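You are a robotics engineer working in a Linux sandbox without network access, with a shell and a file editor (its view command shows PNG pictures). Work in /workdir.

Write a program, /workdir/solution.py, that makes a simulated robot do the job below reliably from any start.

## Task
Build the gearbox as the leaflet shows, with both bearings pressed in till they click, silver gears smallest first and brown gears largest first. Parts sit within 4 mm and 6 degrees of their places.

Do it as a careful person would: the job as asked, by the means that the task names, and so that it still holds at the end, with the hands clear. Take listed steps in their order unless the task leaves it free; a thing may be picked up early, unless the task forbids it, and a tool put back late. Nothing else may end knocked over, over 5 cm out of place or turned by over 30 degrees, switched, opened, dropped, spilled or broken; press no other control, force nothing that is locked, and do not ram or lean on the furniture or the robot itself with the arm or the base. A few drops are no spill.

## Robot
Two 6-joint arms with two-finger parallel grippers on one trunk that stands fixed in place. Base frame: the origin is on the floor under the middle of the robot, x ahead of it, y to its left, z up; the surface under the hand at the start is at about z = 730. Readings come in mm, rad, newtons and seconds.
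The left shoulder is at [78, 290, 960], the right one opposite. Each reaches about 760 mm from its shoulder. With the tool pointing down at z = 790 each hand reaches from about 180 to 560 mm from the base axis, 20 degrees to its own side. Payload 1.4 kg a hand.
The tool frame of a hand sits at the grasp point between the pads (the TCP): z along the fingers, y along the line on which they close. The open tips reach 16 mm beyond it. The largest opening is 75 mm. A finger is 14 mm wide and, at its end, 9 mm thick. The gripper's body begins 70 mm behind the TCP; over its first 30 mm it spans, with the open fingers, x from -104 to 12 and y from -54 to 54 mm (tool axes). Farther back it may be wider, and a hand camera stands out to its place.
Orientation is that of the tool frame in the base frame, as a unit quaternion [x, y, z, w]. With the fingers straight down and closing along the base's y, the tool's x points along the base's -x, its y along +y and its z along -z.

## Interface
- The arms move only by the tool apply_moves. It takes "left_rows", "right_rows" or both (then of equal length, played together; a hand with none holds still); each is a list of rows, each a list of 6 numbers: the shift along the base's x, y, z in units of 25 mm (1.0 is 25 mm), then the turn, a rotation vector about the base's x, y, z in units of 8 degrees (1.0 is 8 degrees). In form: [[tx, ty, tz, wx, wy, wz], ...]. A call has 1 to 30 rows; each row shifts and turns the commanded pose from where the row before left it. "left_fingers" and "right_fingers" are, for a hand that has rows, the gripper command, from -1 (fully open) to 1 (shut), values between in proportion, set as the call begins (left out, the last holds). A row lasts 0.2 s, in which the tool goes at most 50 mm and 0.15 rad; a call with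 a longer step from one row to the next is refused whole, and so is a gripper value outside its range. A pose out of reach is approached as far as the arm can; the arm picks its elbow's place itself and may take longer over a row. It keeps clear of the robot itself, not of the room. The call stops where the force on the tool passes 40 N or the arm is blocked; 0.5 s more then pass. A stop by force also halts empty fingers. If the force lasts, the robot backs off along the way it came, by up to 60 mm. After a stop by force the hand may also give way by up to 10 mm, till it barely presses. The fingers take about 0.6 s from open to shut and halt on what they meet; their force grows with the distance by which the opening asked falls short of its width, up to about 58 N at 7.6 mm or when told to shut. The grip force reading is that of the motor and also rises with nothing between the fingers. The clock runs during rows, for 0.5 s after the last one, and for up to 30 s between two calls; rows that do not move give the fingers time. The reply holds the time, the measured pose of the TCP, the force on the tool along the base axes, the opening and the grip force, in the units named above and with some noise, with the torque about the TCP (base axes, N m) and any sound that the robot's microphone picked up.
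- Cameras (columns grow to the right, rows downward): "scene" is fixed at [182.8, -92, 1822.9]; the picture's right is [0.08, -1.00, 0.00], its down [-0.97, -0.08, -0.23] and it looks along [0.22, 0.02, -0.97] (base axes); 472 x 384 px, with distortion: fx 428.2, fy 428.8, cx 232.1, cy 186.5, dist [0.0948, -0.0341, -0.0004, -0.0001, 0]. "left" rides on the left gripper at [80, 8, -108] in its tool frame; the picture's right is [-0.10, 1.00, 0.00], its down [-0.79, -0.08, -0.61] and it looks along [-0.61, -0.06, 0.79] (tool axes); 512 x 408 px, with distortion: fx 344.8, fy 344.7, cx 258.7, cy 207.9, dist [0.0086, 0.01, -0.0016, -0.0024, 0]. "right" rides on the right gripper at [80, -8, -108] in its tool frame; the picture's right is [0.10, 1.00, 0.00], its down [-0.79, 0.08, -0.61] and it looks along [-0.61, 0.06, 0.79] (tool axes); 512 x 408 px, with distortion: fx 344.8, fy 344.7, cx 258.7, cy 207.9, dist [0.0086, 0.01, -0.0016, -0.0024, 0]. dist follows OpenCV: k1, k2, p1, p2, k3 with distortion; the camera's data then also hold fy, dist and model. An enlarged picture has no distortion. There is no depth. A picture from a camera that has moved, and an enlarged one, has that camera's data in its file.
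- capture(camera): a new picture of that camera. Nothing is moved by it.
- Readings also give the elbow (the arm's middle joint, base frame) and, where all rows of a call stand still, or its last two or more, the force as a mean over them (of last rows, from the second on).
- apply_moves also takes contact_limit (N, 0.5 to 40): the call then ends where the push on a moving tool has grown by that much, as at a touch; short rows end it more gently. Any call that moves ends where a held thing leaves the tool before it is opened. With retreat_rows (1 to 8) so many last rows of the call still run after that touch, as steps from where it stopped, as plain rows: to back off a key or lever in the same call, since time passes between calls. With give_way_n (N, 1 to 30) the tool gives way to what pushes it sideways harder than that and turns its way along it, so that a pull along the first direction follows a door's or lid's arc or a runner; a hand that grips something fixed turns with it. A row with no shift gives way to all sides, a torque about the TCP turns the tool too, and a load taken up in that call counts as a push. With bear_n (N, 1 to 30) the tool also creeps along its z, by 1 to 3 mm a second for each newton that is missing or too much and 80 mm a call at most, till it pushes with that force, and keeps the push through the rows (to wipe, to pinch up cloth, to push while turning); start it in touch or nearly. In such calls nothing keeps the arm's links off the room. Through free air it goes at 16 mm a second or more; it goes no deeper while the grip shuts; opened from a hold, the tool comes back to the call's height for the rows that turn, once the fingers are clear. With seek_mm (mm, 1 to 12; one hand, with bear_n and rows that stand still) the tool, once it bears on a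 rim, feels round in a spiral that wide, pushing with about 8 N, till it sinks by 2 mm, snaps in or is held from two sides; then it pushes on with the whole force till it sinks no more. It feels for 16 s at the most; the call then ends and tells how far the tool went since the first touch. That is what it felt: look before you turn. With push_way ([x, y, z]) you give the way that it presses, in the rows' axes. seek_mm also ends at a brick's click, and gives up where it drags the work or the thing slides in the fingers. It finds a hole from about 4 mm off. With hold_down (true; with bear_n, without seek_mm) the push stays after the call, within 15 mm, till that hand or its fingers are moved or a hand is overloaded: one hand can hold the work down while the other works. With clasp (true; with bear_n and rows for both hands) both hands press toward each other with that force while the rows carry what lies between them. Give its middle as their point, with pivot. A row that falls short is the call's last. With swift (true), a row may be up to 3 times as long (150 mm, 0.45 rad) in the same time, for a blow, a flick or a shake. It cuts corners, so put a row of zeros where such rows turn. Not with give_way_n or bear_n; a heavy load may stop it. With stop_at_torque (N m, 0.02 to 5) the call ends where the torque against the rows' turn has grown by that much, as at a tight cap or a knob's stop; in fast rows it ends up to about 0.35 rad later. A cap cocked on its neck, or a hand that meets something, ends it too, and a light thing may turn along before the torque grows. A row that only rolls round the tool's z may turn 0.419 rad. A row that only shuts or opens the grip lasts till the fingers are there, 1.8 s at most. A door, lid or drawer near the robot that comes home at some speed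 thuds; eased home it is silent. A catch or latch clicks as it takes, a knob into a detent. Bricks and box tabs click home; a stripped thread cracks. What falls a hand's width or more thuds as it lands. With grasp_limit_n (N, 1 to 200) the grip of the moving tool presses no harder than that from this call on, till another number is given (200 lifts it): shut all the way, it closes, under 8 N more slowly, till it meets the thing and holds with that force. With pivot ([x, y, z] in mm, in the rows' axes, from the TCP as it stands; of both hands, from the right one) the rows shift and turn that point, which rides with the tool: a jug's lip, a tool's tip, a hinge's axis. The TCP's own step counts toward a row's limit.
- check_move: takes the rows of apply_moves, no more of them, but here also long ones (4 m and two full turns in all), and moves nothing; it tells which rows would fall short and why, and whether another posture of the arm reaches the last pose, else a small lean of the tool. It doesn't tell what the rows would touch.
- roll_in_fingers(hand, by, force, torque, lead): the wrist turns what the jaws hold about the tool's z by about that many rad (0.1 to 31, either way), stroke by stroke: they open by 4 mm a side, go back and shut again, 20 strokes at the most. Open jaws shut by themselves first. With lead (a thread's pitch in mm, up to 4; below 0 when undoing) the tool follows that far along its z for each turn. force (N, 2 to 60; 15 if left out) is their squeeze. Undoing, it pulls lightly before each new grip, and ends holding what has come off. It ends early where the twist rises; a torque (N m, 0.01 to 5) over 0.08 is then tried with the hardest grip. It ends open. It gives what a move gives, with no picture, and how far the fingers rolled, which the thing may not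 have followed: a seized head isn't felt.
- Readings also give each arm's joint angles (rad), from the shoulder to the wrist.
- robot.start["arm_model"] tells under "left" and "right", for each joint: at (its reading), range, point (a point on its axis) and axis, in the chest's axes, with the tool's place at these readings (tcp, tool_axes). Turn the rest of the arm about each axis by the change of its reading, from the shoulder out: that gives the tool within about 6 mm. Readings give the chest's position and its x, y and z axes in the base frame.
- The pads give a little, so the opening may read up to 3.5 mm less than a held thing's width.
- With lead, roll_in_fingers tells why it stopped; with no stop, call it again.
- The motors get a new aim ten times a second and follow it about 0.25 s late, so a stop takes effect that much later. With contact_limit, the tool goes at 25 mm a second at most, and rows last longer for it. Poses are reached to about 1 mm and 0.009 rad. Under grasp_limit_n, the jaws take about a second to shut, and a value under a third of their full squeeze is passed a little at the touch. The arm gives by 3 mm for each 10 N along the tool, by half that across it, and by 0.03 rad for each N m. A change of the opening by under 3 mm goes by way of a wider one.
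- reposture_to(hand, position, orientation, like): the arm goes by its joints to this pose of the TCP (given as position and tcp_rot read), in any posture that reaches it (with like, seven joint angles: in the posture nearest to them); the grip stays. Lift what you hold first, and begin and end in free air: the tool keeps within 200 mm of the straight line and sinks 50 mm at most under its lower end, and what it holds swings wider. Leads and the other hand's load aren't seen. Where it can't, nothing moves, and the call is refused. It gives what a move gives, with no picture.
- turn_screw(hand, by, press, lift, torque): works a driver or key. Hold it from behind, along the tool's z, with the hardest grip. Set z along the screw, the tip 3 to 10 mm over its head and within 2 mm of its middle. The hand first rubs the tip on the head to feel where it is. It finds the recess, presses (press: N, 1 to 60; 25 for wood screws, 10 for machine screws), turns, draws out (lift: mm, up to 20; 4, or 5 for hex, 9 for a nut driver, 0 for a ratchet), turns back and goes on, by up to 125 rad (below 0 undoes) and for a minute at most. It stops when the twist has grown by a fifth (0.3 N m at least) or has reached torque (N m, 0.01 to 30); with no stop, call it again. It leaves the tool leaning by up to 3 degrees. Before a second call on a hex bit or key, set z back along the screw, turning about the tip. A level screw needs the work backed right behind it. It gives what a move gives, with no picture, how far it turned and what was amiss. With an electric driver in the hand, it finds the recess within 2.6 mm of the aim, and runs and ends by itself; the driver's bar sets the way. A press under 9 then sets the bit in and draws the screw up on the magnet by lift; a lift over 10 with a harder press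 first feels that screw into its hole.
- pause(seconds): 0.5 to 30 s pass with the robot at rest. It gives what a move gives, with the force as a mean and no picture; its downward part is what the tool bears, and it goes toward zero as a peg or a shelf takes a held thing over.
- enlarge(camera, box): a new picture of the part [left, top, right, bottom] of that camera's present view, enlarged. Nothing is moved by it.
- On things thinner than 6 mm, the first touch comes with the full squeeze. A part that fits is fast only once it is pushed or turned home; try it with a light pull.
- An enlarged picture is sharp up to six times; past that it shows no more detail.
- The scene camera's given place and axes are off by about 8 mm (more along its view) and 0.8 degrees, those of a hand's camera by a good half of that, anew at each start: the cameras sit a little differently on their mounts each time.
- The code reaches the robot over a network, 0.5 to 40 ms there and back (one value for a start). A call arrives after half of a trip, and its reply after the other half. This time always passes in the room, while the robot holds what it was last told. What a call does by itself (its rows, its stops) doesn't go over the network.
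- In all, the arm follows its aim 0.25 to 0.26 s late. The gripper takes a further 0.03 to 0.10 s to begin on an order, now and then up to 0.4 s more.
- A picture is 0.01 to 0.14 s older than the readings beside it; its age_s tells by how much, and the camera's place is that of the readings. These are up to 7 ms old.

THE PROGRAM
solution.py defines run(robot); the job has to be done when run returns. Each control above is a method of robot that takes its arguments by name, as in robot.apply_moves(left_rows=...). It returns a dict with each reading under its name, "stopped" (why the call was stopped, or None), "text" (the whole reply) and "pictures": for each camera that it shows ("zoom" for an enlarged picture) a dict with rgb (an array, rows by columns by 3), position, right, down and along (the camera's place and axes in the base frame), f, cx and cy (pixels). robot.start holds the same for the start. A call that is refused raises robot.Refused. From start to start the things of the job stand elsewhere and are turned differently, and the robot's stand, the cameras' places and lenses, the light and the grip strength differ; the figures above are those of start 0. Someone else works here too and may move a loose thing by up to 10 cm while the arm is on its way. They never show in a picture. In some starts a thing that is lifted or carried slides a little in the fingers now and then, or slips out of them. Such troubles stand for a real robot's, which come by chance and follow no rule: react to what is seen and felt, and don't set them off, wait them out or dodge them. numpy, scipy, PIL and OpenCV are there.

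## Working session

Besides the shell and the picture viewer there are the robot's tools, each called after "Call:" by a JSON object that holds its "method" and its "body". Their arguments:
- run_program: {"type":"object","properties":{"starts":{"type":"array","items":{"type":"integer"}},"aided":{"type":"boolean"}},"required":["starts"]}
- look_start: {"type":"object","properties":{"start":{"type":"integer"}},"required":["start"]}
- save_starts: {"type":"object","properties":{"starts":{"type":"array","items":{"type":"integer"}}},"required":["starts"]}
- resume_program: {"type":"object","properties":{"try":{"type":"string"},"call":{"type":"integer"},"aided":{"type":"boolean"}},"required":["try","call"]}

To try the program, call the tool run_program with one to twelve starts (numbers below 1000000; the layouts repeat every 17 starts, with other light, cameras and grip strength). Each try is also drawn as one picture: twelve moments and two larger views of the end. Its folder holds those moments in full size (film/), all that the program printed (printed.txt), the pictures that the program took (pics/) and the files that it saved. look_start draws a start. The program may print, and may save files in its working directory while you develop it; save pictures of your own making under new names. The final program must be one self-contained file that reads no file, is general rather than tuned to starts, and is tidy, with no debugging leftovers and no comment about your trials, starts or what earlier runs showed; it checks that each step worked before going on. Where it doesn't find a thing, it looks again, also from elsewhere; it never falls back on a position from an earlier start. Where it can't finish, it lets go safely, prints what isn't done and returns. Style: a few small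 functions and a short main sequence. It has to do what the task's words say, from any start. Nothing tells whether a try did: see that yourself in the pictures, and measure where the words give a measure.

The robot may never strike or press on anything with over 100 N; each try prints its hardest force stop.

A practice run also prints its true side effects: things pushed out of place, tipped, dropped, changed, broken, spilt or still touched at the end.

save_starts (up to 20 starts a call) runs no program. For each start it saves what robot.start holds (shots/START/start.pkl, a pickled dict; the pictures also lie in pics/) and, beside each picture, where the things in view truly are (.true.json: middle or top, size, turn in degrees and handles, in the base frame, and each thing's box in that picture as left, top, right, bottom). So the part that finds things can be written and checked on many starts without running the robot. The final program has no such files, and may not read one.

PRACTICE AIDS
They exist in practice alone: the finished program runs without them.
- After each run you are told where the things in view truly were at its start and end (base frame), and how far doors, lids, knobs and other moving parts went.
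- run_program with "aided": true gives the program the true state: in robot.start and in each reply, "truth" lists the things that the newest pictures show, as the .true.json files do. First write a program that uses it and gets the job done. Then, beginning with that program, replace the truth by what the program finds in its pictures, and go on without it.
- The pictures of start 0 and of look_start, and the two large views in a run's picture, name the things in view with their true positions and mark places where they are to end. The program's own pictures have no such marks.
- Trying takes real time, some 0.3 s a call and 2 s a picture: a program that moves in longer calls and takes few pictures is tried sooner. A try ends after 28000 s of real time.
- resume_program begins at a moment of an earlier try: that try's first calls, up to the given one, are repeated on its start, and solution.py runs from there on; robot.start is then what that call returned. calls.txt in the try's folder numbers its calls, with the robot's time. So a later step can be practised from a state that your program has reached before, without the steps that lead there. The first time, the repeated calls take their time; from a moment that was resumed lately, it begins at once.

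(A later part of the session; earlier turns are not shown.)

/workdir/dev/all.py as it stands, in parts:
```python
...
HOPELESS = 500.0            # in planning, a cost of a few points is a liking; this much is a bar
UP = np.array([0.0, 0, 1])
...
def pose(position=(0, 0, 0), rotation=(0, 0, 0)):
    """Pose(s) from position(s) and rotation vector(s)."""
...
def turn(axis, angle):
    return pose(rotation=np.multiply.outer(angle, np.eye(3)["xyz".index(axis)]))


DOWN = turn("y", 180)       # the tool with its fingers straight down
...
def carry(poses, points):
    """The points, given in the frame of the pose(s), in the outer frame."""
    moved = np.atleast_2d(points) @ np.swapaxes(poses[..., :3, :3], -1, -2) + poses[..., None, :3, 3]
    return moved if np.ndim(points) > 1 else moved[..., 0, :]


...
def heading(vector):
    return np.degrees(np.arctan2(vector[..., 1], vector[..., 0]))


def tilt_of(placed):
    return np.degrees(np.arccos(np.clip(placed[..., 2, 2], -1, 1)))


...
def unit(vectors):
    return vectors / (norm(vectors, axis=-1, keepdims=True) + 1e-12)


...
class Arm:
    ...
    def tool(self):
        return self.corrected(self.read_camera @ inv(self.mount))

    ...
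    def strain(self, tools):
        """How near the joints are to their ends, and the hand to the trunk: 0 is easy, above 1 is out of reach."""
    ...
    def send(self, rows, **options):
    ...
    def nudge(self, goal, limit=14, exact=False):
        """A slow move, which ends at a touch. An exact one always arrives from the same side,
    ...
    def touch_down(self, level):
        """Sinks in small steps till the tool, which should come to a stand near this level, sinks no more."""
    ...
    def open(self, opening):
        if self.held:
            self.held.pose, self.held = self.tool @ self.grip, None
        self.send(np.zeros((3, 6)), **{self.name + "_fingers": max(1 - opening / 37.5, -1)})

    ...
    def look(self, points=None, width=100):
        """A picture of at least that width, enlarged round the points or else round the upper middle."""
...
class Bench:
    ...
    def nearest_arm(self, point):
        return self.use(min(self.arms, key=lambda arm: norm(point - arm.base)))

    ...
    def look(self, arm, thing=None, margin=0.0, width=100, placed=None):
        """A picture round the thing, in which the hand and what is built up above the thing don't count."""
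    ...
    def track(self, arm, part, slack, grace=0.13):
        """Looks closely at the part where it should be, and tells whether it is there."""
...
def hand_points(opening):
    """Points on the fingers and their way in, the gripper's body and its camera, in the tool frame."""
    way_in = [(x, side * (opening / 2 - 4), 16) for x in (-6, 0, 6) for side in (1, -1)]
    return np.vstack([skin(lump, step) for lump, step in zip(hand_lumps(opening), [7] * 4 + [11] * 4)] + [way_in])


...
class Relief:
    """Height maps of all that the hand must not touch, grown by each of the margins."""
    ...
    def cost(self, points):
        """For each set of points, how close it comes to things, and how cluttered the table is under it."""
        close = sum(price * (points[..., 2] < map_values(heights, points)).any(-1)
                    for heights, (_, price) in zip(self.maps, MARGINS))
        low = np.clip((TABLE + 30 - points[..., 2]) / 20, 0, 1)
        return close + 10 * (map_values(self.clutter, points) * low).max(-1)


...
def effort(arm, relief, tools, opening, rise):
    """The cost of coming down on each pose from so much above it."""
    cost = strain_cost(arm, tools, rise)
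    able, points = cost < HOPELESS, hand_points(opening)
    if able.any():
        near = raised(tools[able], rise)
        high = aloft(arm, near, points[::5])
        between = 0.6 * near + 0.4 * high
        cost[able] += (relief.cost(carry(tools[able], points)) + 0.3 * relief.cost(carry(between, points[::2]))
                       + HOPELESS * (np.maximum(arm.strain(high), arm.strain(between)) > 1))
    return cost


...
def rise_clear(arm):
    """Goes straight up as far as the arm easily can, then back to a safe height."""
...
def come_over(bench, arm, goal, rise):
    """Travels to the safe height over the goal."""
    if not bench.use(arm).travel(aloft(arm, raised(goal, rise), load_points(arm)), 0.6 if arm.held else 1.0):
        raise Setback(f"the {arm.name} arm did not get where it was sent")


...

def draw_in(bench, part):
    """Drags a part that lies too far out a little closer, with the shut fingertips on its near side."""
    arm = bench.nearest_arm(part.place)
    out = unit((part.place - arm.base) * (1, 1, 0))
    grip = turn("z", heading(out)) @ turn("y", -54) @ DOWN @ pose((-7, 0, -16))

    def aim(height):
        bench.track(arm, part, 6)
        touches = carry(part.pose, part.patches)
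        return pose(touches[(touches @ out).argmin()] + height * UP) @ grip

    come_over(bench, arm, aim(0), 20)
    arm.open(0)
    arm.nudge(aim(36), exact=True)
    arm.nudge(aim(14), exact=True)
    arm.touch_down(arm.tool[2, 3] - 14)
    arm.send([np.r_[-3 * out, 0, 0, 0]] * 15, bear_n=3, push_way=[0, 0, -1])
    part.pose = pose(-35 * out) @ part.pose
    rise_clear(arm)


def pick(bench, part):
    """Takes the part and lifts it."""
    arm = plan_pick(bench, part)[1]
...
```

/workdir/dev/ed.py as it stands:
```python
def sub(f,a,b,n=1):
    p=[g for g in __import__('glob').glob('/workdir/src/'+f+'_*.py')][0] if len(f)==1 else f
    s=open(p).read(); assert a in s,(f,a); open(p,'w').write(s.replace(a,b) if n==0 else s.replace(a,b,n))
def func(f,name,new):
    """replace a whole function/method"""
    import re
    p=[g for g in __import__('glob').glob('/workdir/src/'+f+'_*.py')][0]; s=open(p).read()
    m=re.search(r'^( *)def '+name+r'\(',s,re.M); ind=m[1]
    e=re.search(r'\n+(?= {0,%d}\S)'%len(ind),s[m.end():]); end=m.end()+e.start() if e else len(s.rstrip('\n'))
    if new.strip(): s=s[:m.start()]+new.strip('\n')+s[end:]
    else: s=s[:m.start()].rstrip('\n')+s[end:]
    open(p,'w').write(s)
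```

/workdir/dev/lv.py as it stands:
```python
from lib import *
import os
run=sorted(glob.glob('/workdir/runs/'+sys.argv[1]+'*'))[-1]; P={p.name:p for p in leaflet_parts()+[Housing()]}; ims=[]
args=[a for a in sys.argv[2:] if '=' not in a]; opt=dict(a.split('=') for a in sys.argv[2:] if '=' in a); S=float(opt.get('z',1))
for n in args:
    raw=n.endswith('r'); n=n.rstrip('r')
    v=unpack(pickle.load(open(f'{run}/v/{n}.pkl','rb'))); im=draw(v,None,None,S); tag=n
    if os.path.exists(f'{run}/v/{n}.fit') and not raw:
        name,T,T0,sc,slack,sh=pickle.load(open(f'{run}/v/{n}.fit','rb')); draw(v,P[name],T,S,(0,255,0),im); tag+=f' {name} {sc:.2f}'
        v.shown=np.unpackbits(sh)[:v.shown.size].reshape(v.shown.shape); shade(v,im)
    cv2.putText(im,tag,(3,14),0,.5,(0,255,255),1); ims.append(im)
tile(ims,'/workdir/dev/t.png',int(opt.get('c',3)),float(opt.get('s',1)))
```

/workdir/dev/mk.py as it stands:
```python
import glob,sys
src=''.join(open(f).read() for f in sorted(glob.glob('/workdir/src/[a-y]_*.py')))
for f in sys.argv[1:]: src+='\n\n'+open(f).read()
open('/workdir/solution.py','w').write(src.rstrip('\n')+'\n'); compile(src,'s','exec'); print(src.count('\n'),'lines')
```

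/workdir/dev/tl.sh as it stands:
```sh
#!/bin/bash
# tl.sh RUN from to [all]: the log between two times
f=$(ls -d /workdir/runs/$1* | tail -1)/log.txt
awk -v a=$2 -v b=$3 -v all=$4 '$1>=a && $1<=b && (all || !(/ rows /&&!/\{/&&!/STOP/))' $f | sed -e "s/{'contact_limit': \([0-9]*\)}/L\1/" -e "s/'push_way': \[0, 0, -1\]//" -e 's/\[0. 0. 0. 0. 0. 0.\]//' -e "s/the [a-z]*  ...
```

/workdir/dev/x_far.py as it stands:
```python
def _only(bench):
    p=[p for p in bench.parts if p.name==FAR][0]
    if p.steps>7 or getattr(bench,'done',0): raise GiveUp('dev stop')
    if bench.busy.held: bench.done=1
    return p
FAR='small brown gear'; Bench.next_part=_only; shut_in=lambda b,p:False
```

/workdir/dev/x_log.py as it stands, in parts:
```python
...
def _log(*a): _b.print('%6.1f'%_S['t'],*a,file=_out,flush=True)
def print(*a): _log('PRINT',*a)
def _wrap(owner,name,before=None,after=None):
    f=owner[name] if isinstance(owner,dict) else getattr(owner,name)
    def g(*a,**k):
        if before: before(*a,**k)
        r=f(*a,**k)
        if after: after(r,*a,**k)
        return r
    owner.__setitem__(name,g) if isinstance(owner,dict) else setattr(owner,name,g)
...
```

Call:
{"method": "run_program", "body": {"starts": [28,11]}}

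```text
start 28: the program ran to its end; ended at 576 s after 345 calls; force stops 0; side effects: none; picture: runs/035_start28/film.png
truly, at the start (base frame, mm): silver gear shaft middle [471.0, 53.0, 777.0], turned -177.0 degrees; small silver gear middle [377.0, -103.0, 736.0], turned -129.0 degrees; medium silver gear middle [446.0, -264.0, 736.0], turned 12.0 degrees; large silver gear middle [625.0, 104.0, 740.0], turned 18.0 degrees; brown gear shaft middle [397.0, 229.0, 742.0], turned 13.0 degrees; large brown gear middle [666.0, -8.0, 740.0], turned 22.0 degrees; medium brown gear middle [490.0, 278.0, 736.0], turned -83.0 degrees; small brown gear middle [757.0, -365.0, 736.0], turned 42.0 degrees; shaft bridge middle [452.0, -364.0, 736.0], turned 29.0 degrees; small red-sealed bearing middle [548.0, -31.0, 742.0], turned -102.0 degrees; large red-sealed bearing middle [629.0, 209.0, 736.0], turned 34.0 degrees; yellow bump stop middle [440.0, 380.0, 741.0], turned -90.0 degrees; spring collar middle [440.0, 610.0, 739.0], turned -90.0 degrees; black spring cap middle [540.0, 360.0, 739.0], turned -90.0 degrees; shaft block middle [444.0, 103.0, 742.0], turned -94.0 degrees; long gear tray middle [645.0, -105.0, 735.0], turned -90.0 degrees
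truly, at the end (base frame, mm): silver gear shaft middle [471.0, 53.0, 777.0], turned -177.0 degrees; small silver gear middle [377.0, -103.0, 736.0], turned -129.0 degrees; medium silver gear middle [446.0, -264.0, 736.0], turned 12.0 degrees; large silver gear middle [636.0, 100.0, 740.0], turned 9.0 degrees; brown gear shaft middle [397.0, 229.0, 742.0], turned 13.0 degrees; large brown gear middle [660.0, -17.0, 740.0], turned 13.0 degrees; medium brown gear middle [490.0, 278.0, 736.0], turned -83.0 degrees; small brown gear middle [771.0, -368.0, 736.0], turned 43.0 degrees; shaft bridge middle [452.0, -364.0, 736.0], turned 29.0 degrees; small red-sealed bearing middle [548.0, -31.0, 742.0], turned -102.0 degrees; large red-sealed bearing middle [629.0, 209.0, 736.0], turned 34.0 degrees; yellow bump stop middle [440.0, 380.0, 741.0], turned -90.0 degrees; spring collar middle [440.0, 610.0, 739.0], turned -90.0 degrees; cork clutch disc middle [468.0, -535.0, 744.0], turned -90.0 degrees; black spring cap middle [540.0, 360.0, 739.0], turned -90.0 degrees
fitted 0 loose False

start 11: the program ran to its end; ended at 561 s after 333 calls; force stops 0; side effects: none; picture: runs/035_start11/film.png
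truly, at the start (base frame, mm): silver gear shaft middle [471.0, 53.0, 777.0], turned -177.0 degrees; small silver gear middle [377.0, -103.0, 736.0], turned -129.0 degrees; medium silver gear middle [446.0, -264.0, 736.0], turned 12.0 degrees; large silver gear middle [625.0, 104.0, 740.0], turned 18.0 degrees; brown gear shaft middle [397.0, 229.0, 742.0], turned 13.0 degrees; large brown gear middle [666.0, -8.0, 740.0], turned 22.0 degrees; medium brown gear middle [490.0, 278.0, 736.0], turned -83.0 degrees; small brown gear middle [757.0, -365.0, 736.0], turned 42.0 degrees; shaft bridge middle [452.0, -364.0, 736.0], turned 29.0 degrees; small red-sealed bearing middle [548.0, -31.0, 742.0], turned -102.0 degrees; large red-sealed bearing middle [629.0, 209.0, 736.0], turned 34.0 degrees; yellow bump stop middle [440.0, 380.0, 741.0], turned -90.0 degrees; spring collar middle [440.0, 610.0, 739.0], turned -90.0 degrees; black spring cap middle [540.0, 360.0, 739.0], turned -90.0 degrees; shaft block middle [444.0, 103.0, 742.0], turned -94.0 degrees; long gear tray middle [645.0, -105.0, 735.0], turned -90.0 degrees
truly, at the end (base frame, mm): silver gear shaft middle [471.0, 53.0, 777.0], turned -177.0 degrees; small silver gear middle [377.0, -103.0, 736.0], turned -129.0 degrees; medium silver gear middle [446.0, -264.0, 736.0], turned 12.0 degrees; large silver gear middle [656.0, 95.0, 740.0], turned 6.0 degrees; brown gear shaft middle [397.0, 229.0, 742.0], turned 13.0 degrees; large brown gear middle [673.0, -24.0, 740.0], turned 9.0 degrees; medium brown gear middle [490.0, 278.0, 736.0], turned -83.0 degrees; small brown gear middle [758.0, -365.0, 736.0], turned 46.0 degrees; shaft bridge middle [445.0, -364.0, 736.0], turned 33.0 degrees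; small red-sealed bearing middle [548.0, -31.0, 742.0], turned -102.0 degrees; large red-sealed bearing middle [629.0, 209.0, 736.0], turned 34.0 degrees; yellow bump stop middle [440.0, 380.0, 741.0], turned -90.0 degrees; spring collar middle [440.0, 610.0, 739.0], turned -90.0 degrees; cork clutch disc middle [468.0, -535.0, 744.0], turned -90.0 degrees; black spring cap middle [540.0, 360.0, 739.0], turned -90.0 degrees
fitted 0 loose False
```

```bash
cd /workdir/dev; grep -E "PRINT|==|plan |HUMP" ../runs/035_start11/log.txt | cut -c1-130 | head -24;  t=$(grep -m1 "== draw_in" ../runs/035_start11/log.txt | awk '{print $1}'); ./tl.sh 035_start11 $t $(python3 -c "print($t+48)") all | cut -c1-150; n=$(awk -v t=$t '$1>=t && /see#/ {sub("see#","",$2); print $2}' ../runs/035_start11/log.txt | head -3 | tr '\n' ' '); python3 lv.py 035_start11 $n
```

```text
  60.2 == survey
 240.1 == pick small brown gear calls 142
 240.1  plan small brown gear cost 547.5 right slant 51 off 4 pitch 51 head -9 skew 0 play 14 at [ 759.1 -395.9  737. ]
 254.2  plan small brown gear cost 550.0 right slant 51 off 4 pitch 51 head -9 skew 0 play 14 at [ 761.6 -396.6  738.4]
 254.2 == draw_in small brown gear calls 147
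 290.0 == pick small brown gear calls 167
 290.0  plan small brown gear cost 28.5 right slant 51 off 4 pitch 51 head -9 skew 0 play 14 at [ 730.2 -396.2  739. ]
 293.9  plan small brown gear cost 553.6 right slant 51 off 4 pitch 51 head -7 skew 0 play 14 at [ 764.2 -398.   739.6]
 293.9 == draw_in small brown gear calls 171
 334.2 == pick small brown gear calls 195
 334.2  plan small brown gear cost 28.2 right slant 51 off 4 pitch 51 head 2 skew 0 play 14 at [ 732.6 -394.8  738.4]
 338.4  plan small brown gear cost 561.5 right slant 51 off 4 pitch 51 head -6 skew 0 play 14 at [ 769.4 -399.   739.2]
 338.4 == draw_in small brown gear calls 199
 367.3 == pick small brown gear calls 216
 367.3  plan small brown gear cost 39.0 right slant 51 off 4 pitch 51 head -6 skew 0 play 14 at [ 745.7 -394.7  738.5]
 372.6  plan small brown gear cost 563.5 right slant 51 off 4 pitch 51 head -6 skew 0 play 14 at [ 770.7 -398.7  738.8]
 372.6 == draw_in small brown gear calls 220
 409.4 == pick small brown gear calls 244
 409.4  plan small brown gear cost 39.1 right slant 51 off 4 pitch 51 head -6 skew 0 play 14 at [ 746.5 -394.7  739.6]
 413.1  plan small brown gear cost 563.9 right slant 51 off 4 pitch 51 head -6 skew 0 play 14 at [ 771.1 -398.   739.7]
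 413.1 == draw_in small brown gear calls 248
 446.2 == pick small brown gear calls 266
 446.2  plan small brown gear cost 38.2 right slant 51 off 4 pitch 51 head -6 skew 0 play 14 at [ 744.5 -395.4  738.2]
 449.4  plan small brown gear cost 563.1 right slant 51 off 4 pitch 51 head -6 skew 0 play 14 at [ 770.5 -398.8  739.2]
 254.2 r rows 21 [447.1 57. -149.1 -9.1 -32.7 35.9] -> [642.4 -386.9 864.3] F [-4.2 -0.3 1. ] w 75.3 s0.43 
 254.2 see#56 small brown gear 0.66 c1.0 [761.6 -396.6 738.4] d [2.4 -0.8 1.4] tilt 0.6
 254.2 plan small brown gear cost 550.0 right slant 51 off 4 pitch 51 head -9 skew 0 play 14 at [761.6 -396.6 738.4]
 254.2 == draw_in small brown gear calls 147
 254.2 see#58 small brown gear 0.66 c1.0 [761.5 -396.7 738.5] d [-0.1 -0.1 0.1] tilt 0.6
 260.4 r rows 5 [48.1 3.1 -7.5 -2.3 -19.4 0.4] -> [682.3 -383.8 853.2] F [4.1 0. -1.1] w 75.3 s0.00 
 264.0 r rows 3 fingers 1.0 -> [691.3 -385.7 865.4] F [-0.8 -0.6 -0.6] w 0.0 s0.00 
 264.0 see#59 small brown gear 0.17 c0.9 [766.2 -398.6 736.7] d [4.6 -1.9 -1.8] tilt 1.3
 269.2 r rows 21 [44.4 -5.3 -67.5 0.1 1. 0. ] L14 -> [738.7 -393.7 801.9] F [-2.6 0. 0.5] w 0.0 s0.71 
 269.2 see#60 small brown gear 0.61 c0.9 [764.9 -401. 739. ] d [3.3 -4.3 0.5] tilt 0.6
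 273.9 r rows 9 [2. -1.6 -27.7 -0. 0. 0.2] L14 -> [735.6 -395.4 773.1] F [-2.3 0.5 1.9] w 0.0 s0.71 
 276.8 r rows 2 [0. 0. -3. 0. 0. 0.] L7 -> [736.9 -395.4 769.3] F [-3.4 0.9 1.8] w 0.0 s0.73 
 277.8 r rows 2 [0. 0. -3. 0. 0. 0.] L7 -> [736.8 -395.1 766.5] F [-2.2 0.7 0.9] w 0.0 s0.72 
 278.7 r rows 2 [0. 0. -3. 0. 0. 0.] L7 -> [737.1 -393.8 763.2] F [-4.3 0.3 1. ] w 0.0 s0.74 
 279.6 r rows 2 [0. 0. -3. 0. 0. 0.] L7 -> [737.4 -394.3 758.4] F [-6.3 1.5 0.4] w 0.0 s0.75 
 280.6 r rows 2 [0. 0. -3. 0. 0. 0.] L7 -> [737.9 -394.4 758. ] F [-1.9 -0.1 1.4] w 0.0 s0.75 
 281.5 r rows 2 [0. 0. -3. 0. 0. 0.] L7 -> [738. -394.3 756.1] F [-6.5 0.8 3.8] w 0.0 s0.75 
 285.1 r rows 15 [-44.6 6.1 0. 0. 0. 0. ] {'bear_n': 3, } -> [707.5 -388.8 750.4] F [6.5 -0.8 4.8] w 0.0 s0.00 
 289.2 r rows 18 [0.7 -0.1 114.5 0. -0. 0. ] -> [695.4 -388.7 847.4] F [4. -0.4 -2. ] w 0.0 s0.00 
 290.0 r rows 1 [-6.1 0.8 9.8 -0. 0. 0. ] -> [688.8 -388.3 857.7] F [4.2 -1. -0.9] w 0.0 s0.00 
 290.0 == pick small brown gear calls 167
 290.0 plan small brown gear cost 28.5 right slant 51 off 4 pitch 51 head -9 skew 0 play 14 at [730.2 -396.2 739. ]
 293.9 r rows 6 [-68.2 -1.4 19.2 3.1 23.6 0.1] -> [623.2 -390. 876.9] F [-4.5 1.7 -0.2] w 0.0 s0.49 
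 293.9 see#61 small brown gear 0.68 c1.0 [764.2 -398. 739.6] d [33.9 -1.8 0.6] tilt 0.4
 293.9 plan small brown gear cost 553.6 right slant 51 off 4 pitch 51 head -7 skew 0 play 14 at [764.2 -398. 739.6]
 293.9 == draw_in small brown gear calls 171
 293.9 see#63 small brown gear 0.68 c1.0 [764.2 -398. 739.6] d [0. 0. 0.] tilt 0.0
 301.3 r rows 6 [68.9 3.9 -21.9 -2.9 -23.3 0.3] -> [686.3 -382.5 851.4] F [-0.1 -0.2 0.9] w 0.0 s0.00 
```

View /workdir/runs/035_start11/film.png

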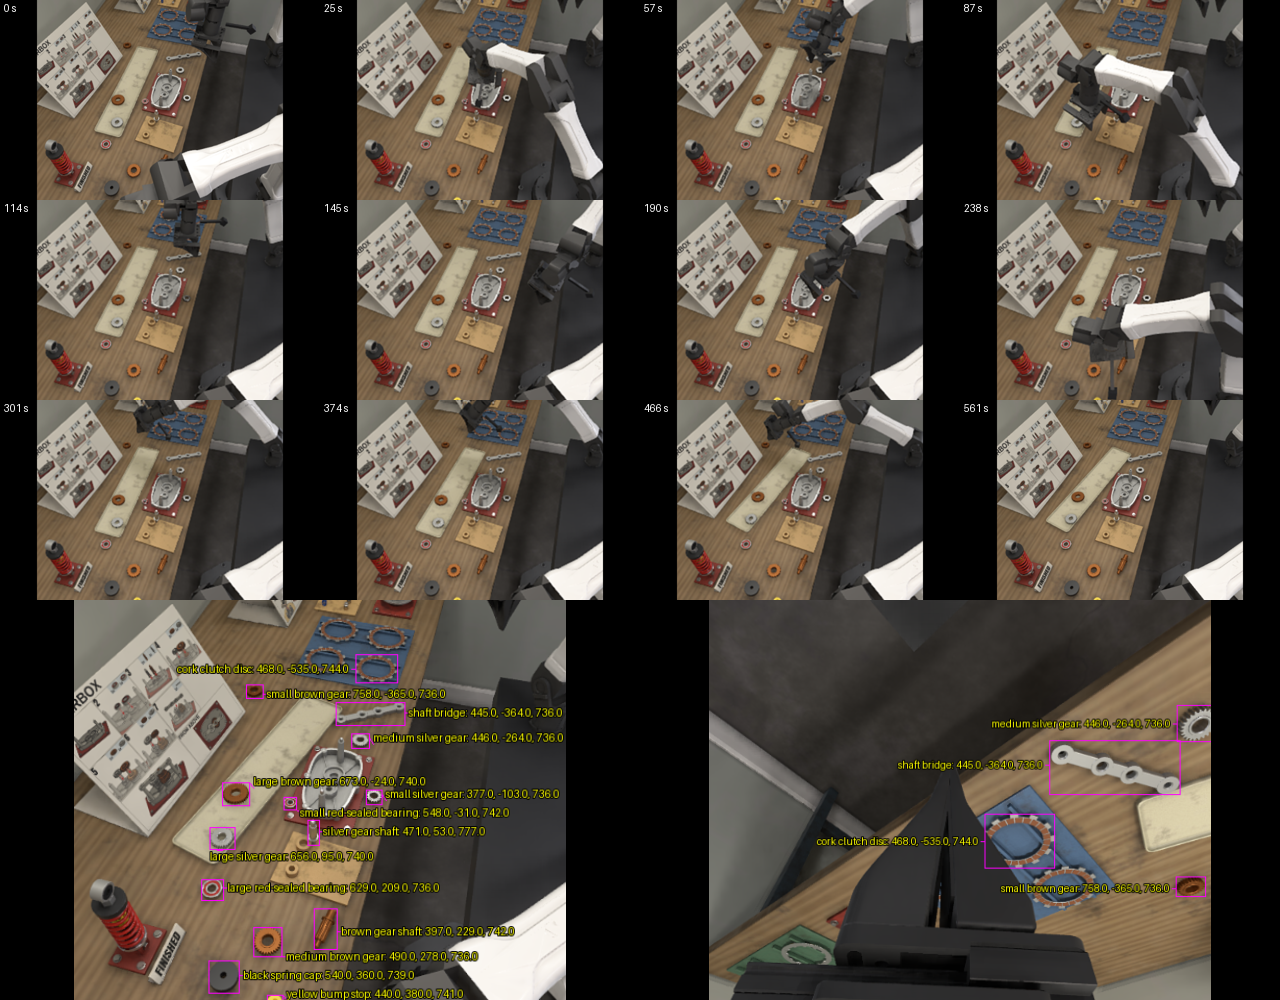

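```bash
cd /workdir/dev; cat > e5.py <<'EOF'
import sys; sys.path.insert(0,'/workdir/dev')
from ed import *
func('g','draw_in','''
def draw_in(bench, part):
    """Drags a part that lies too far out a little closer. The open hand lies on its side, one fingertip on the part."""
    arm = bench.nearest_arm(part.place)
    out = unit((part.place - arm.base) * (1, 1, 0))
    grips = np.array([turn("z", heading(out) + swing) @ turn("y", -pitch) @ turn("z", 90 * side) @ DOWN
                      @ pose((0, 44 * side, -16)) for swing in (-15, 0, 15) for pitch in range(40, 70, 3) for side in (1, -1)])

    def aim(height):
        touches = carry(part.pose, part.patches)
        return pose(touches[(touches @ out).argmin()] + height * UP)

    grip = grips[effort(arm, Relief(bench, part), aim(0) @ grips, 70, 20).argmin()]
    come_over(bench, arm, aim(0) @ grip, 20)
    arm.open(75)
    for height in (36, 14, 14):
        arm.nudge(aim(height) @ grip, exact=True)
        bench.track(arm, part, 6)
    arm.touch_down(arm.tool[2, 3] - 14)
    arm.send([np.r_[-2 * out, 0, 0, 0]] * 16, bear_n=3, push_way=[0, 0, -1])
    part.pose = pose(-20 * out) @ part.pose
    rise_clear(arm)
''')
sub('f','''        cost[able] += (relief.cost(carry(tools[able], points)) + 0.3 * relief.cost(carry(between, points[::2]))
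                       + HOPELESS * (np.maximum(arm.strain(high), arm.strain(between)) > 1))
''','''        cost[able] += sum(relief.cost(carry(tools[able], points[(points[:, 2] > -62) == fingers])) for fingers in (0, 1))
        cost[able] += 0.3 * relief.cost(carry(between, points[::2]))
        cost[able] += HOPELESS * (np.maximum(arm.strain(high), arm.strain(between)) > 1)
''')
EOF
python3 e5.py; python3 - <<'EOF'
from lib import *
for side in (1,-1):
    g=turn("y", -60) @ turn("z", 90 * side) @ DOWN @ pose((0, 44 * side, -16)); print(g[:3,3], carry(g,hand_points(70))[:,2].min())
EOF
sed -i 's/p.steps>7/p.steps>4/' x_far.py; cat >> x_far.py <<'EOF'
_wrap(Arm,'touch_down',after=lambda r,arm,*a:(_log('pitch',tilt_of(arm.tool@DOWN)),arm.look(None,510)))
EOF
python3 mk.py x_log.py x_far.py; ./tl.sh 035_start11 60 240 | grep -c see; grep HUMP ../runs/035*/log.txt | cut -d: -f2- | head
```

```text
[-35.86   0.   -30.11] -75.34421012924615
[-35.86  -0.   -30.11] -75.34421012924615
1694 lines
13
```

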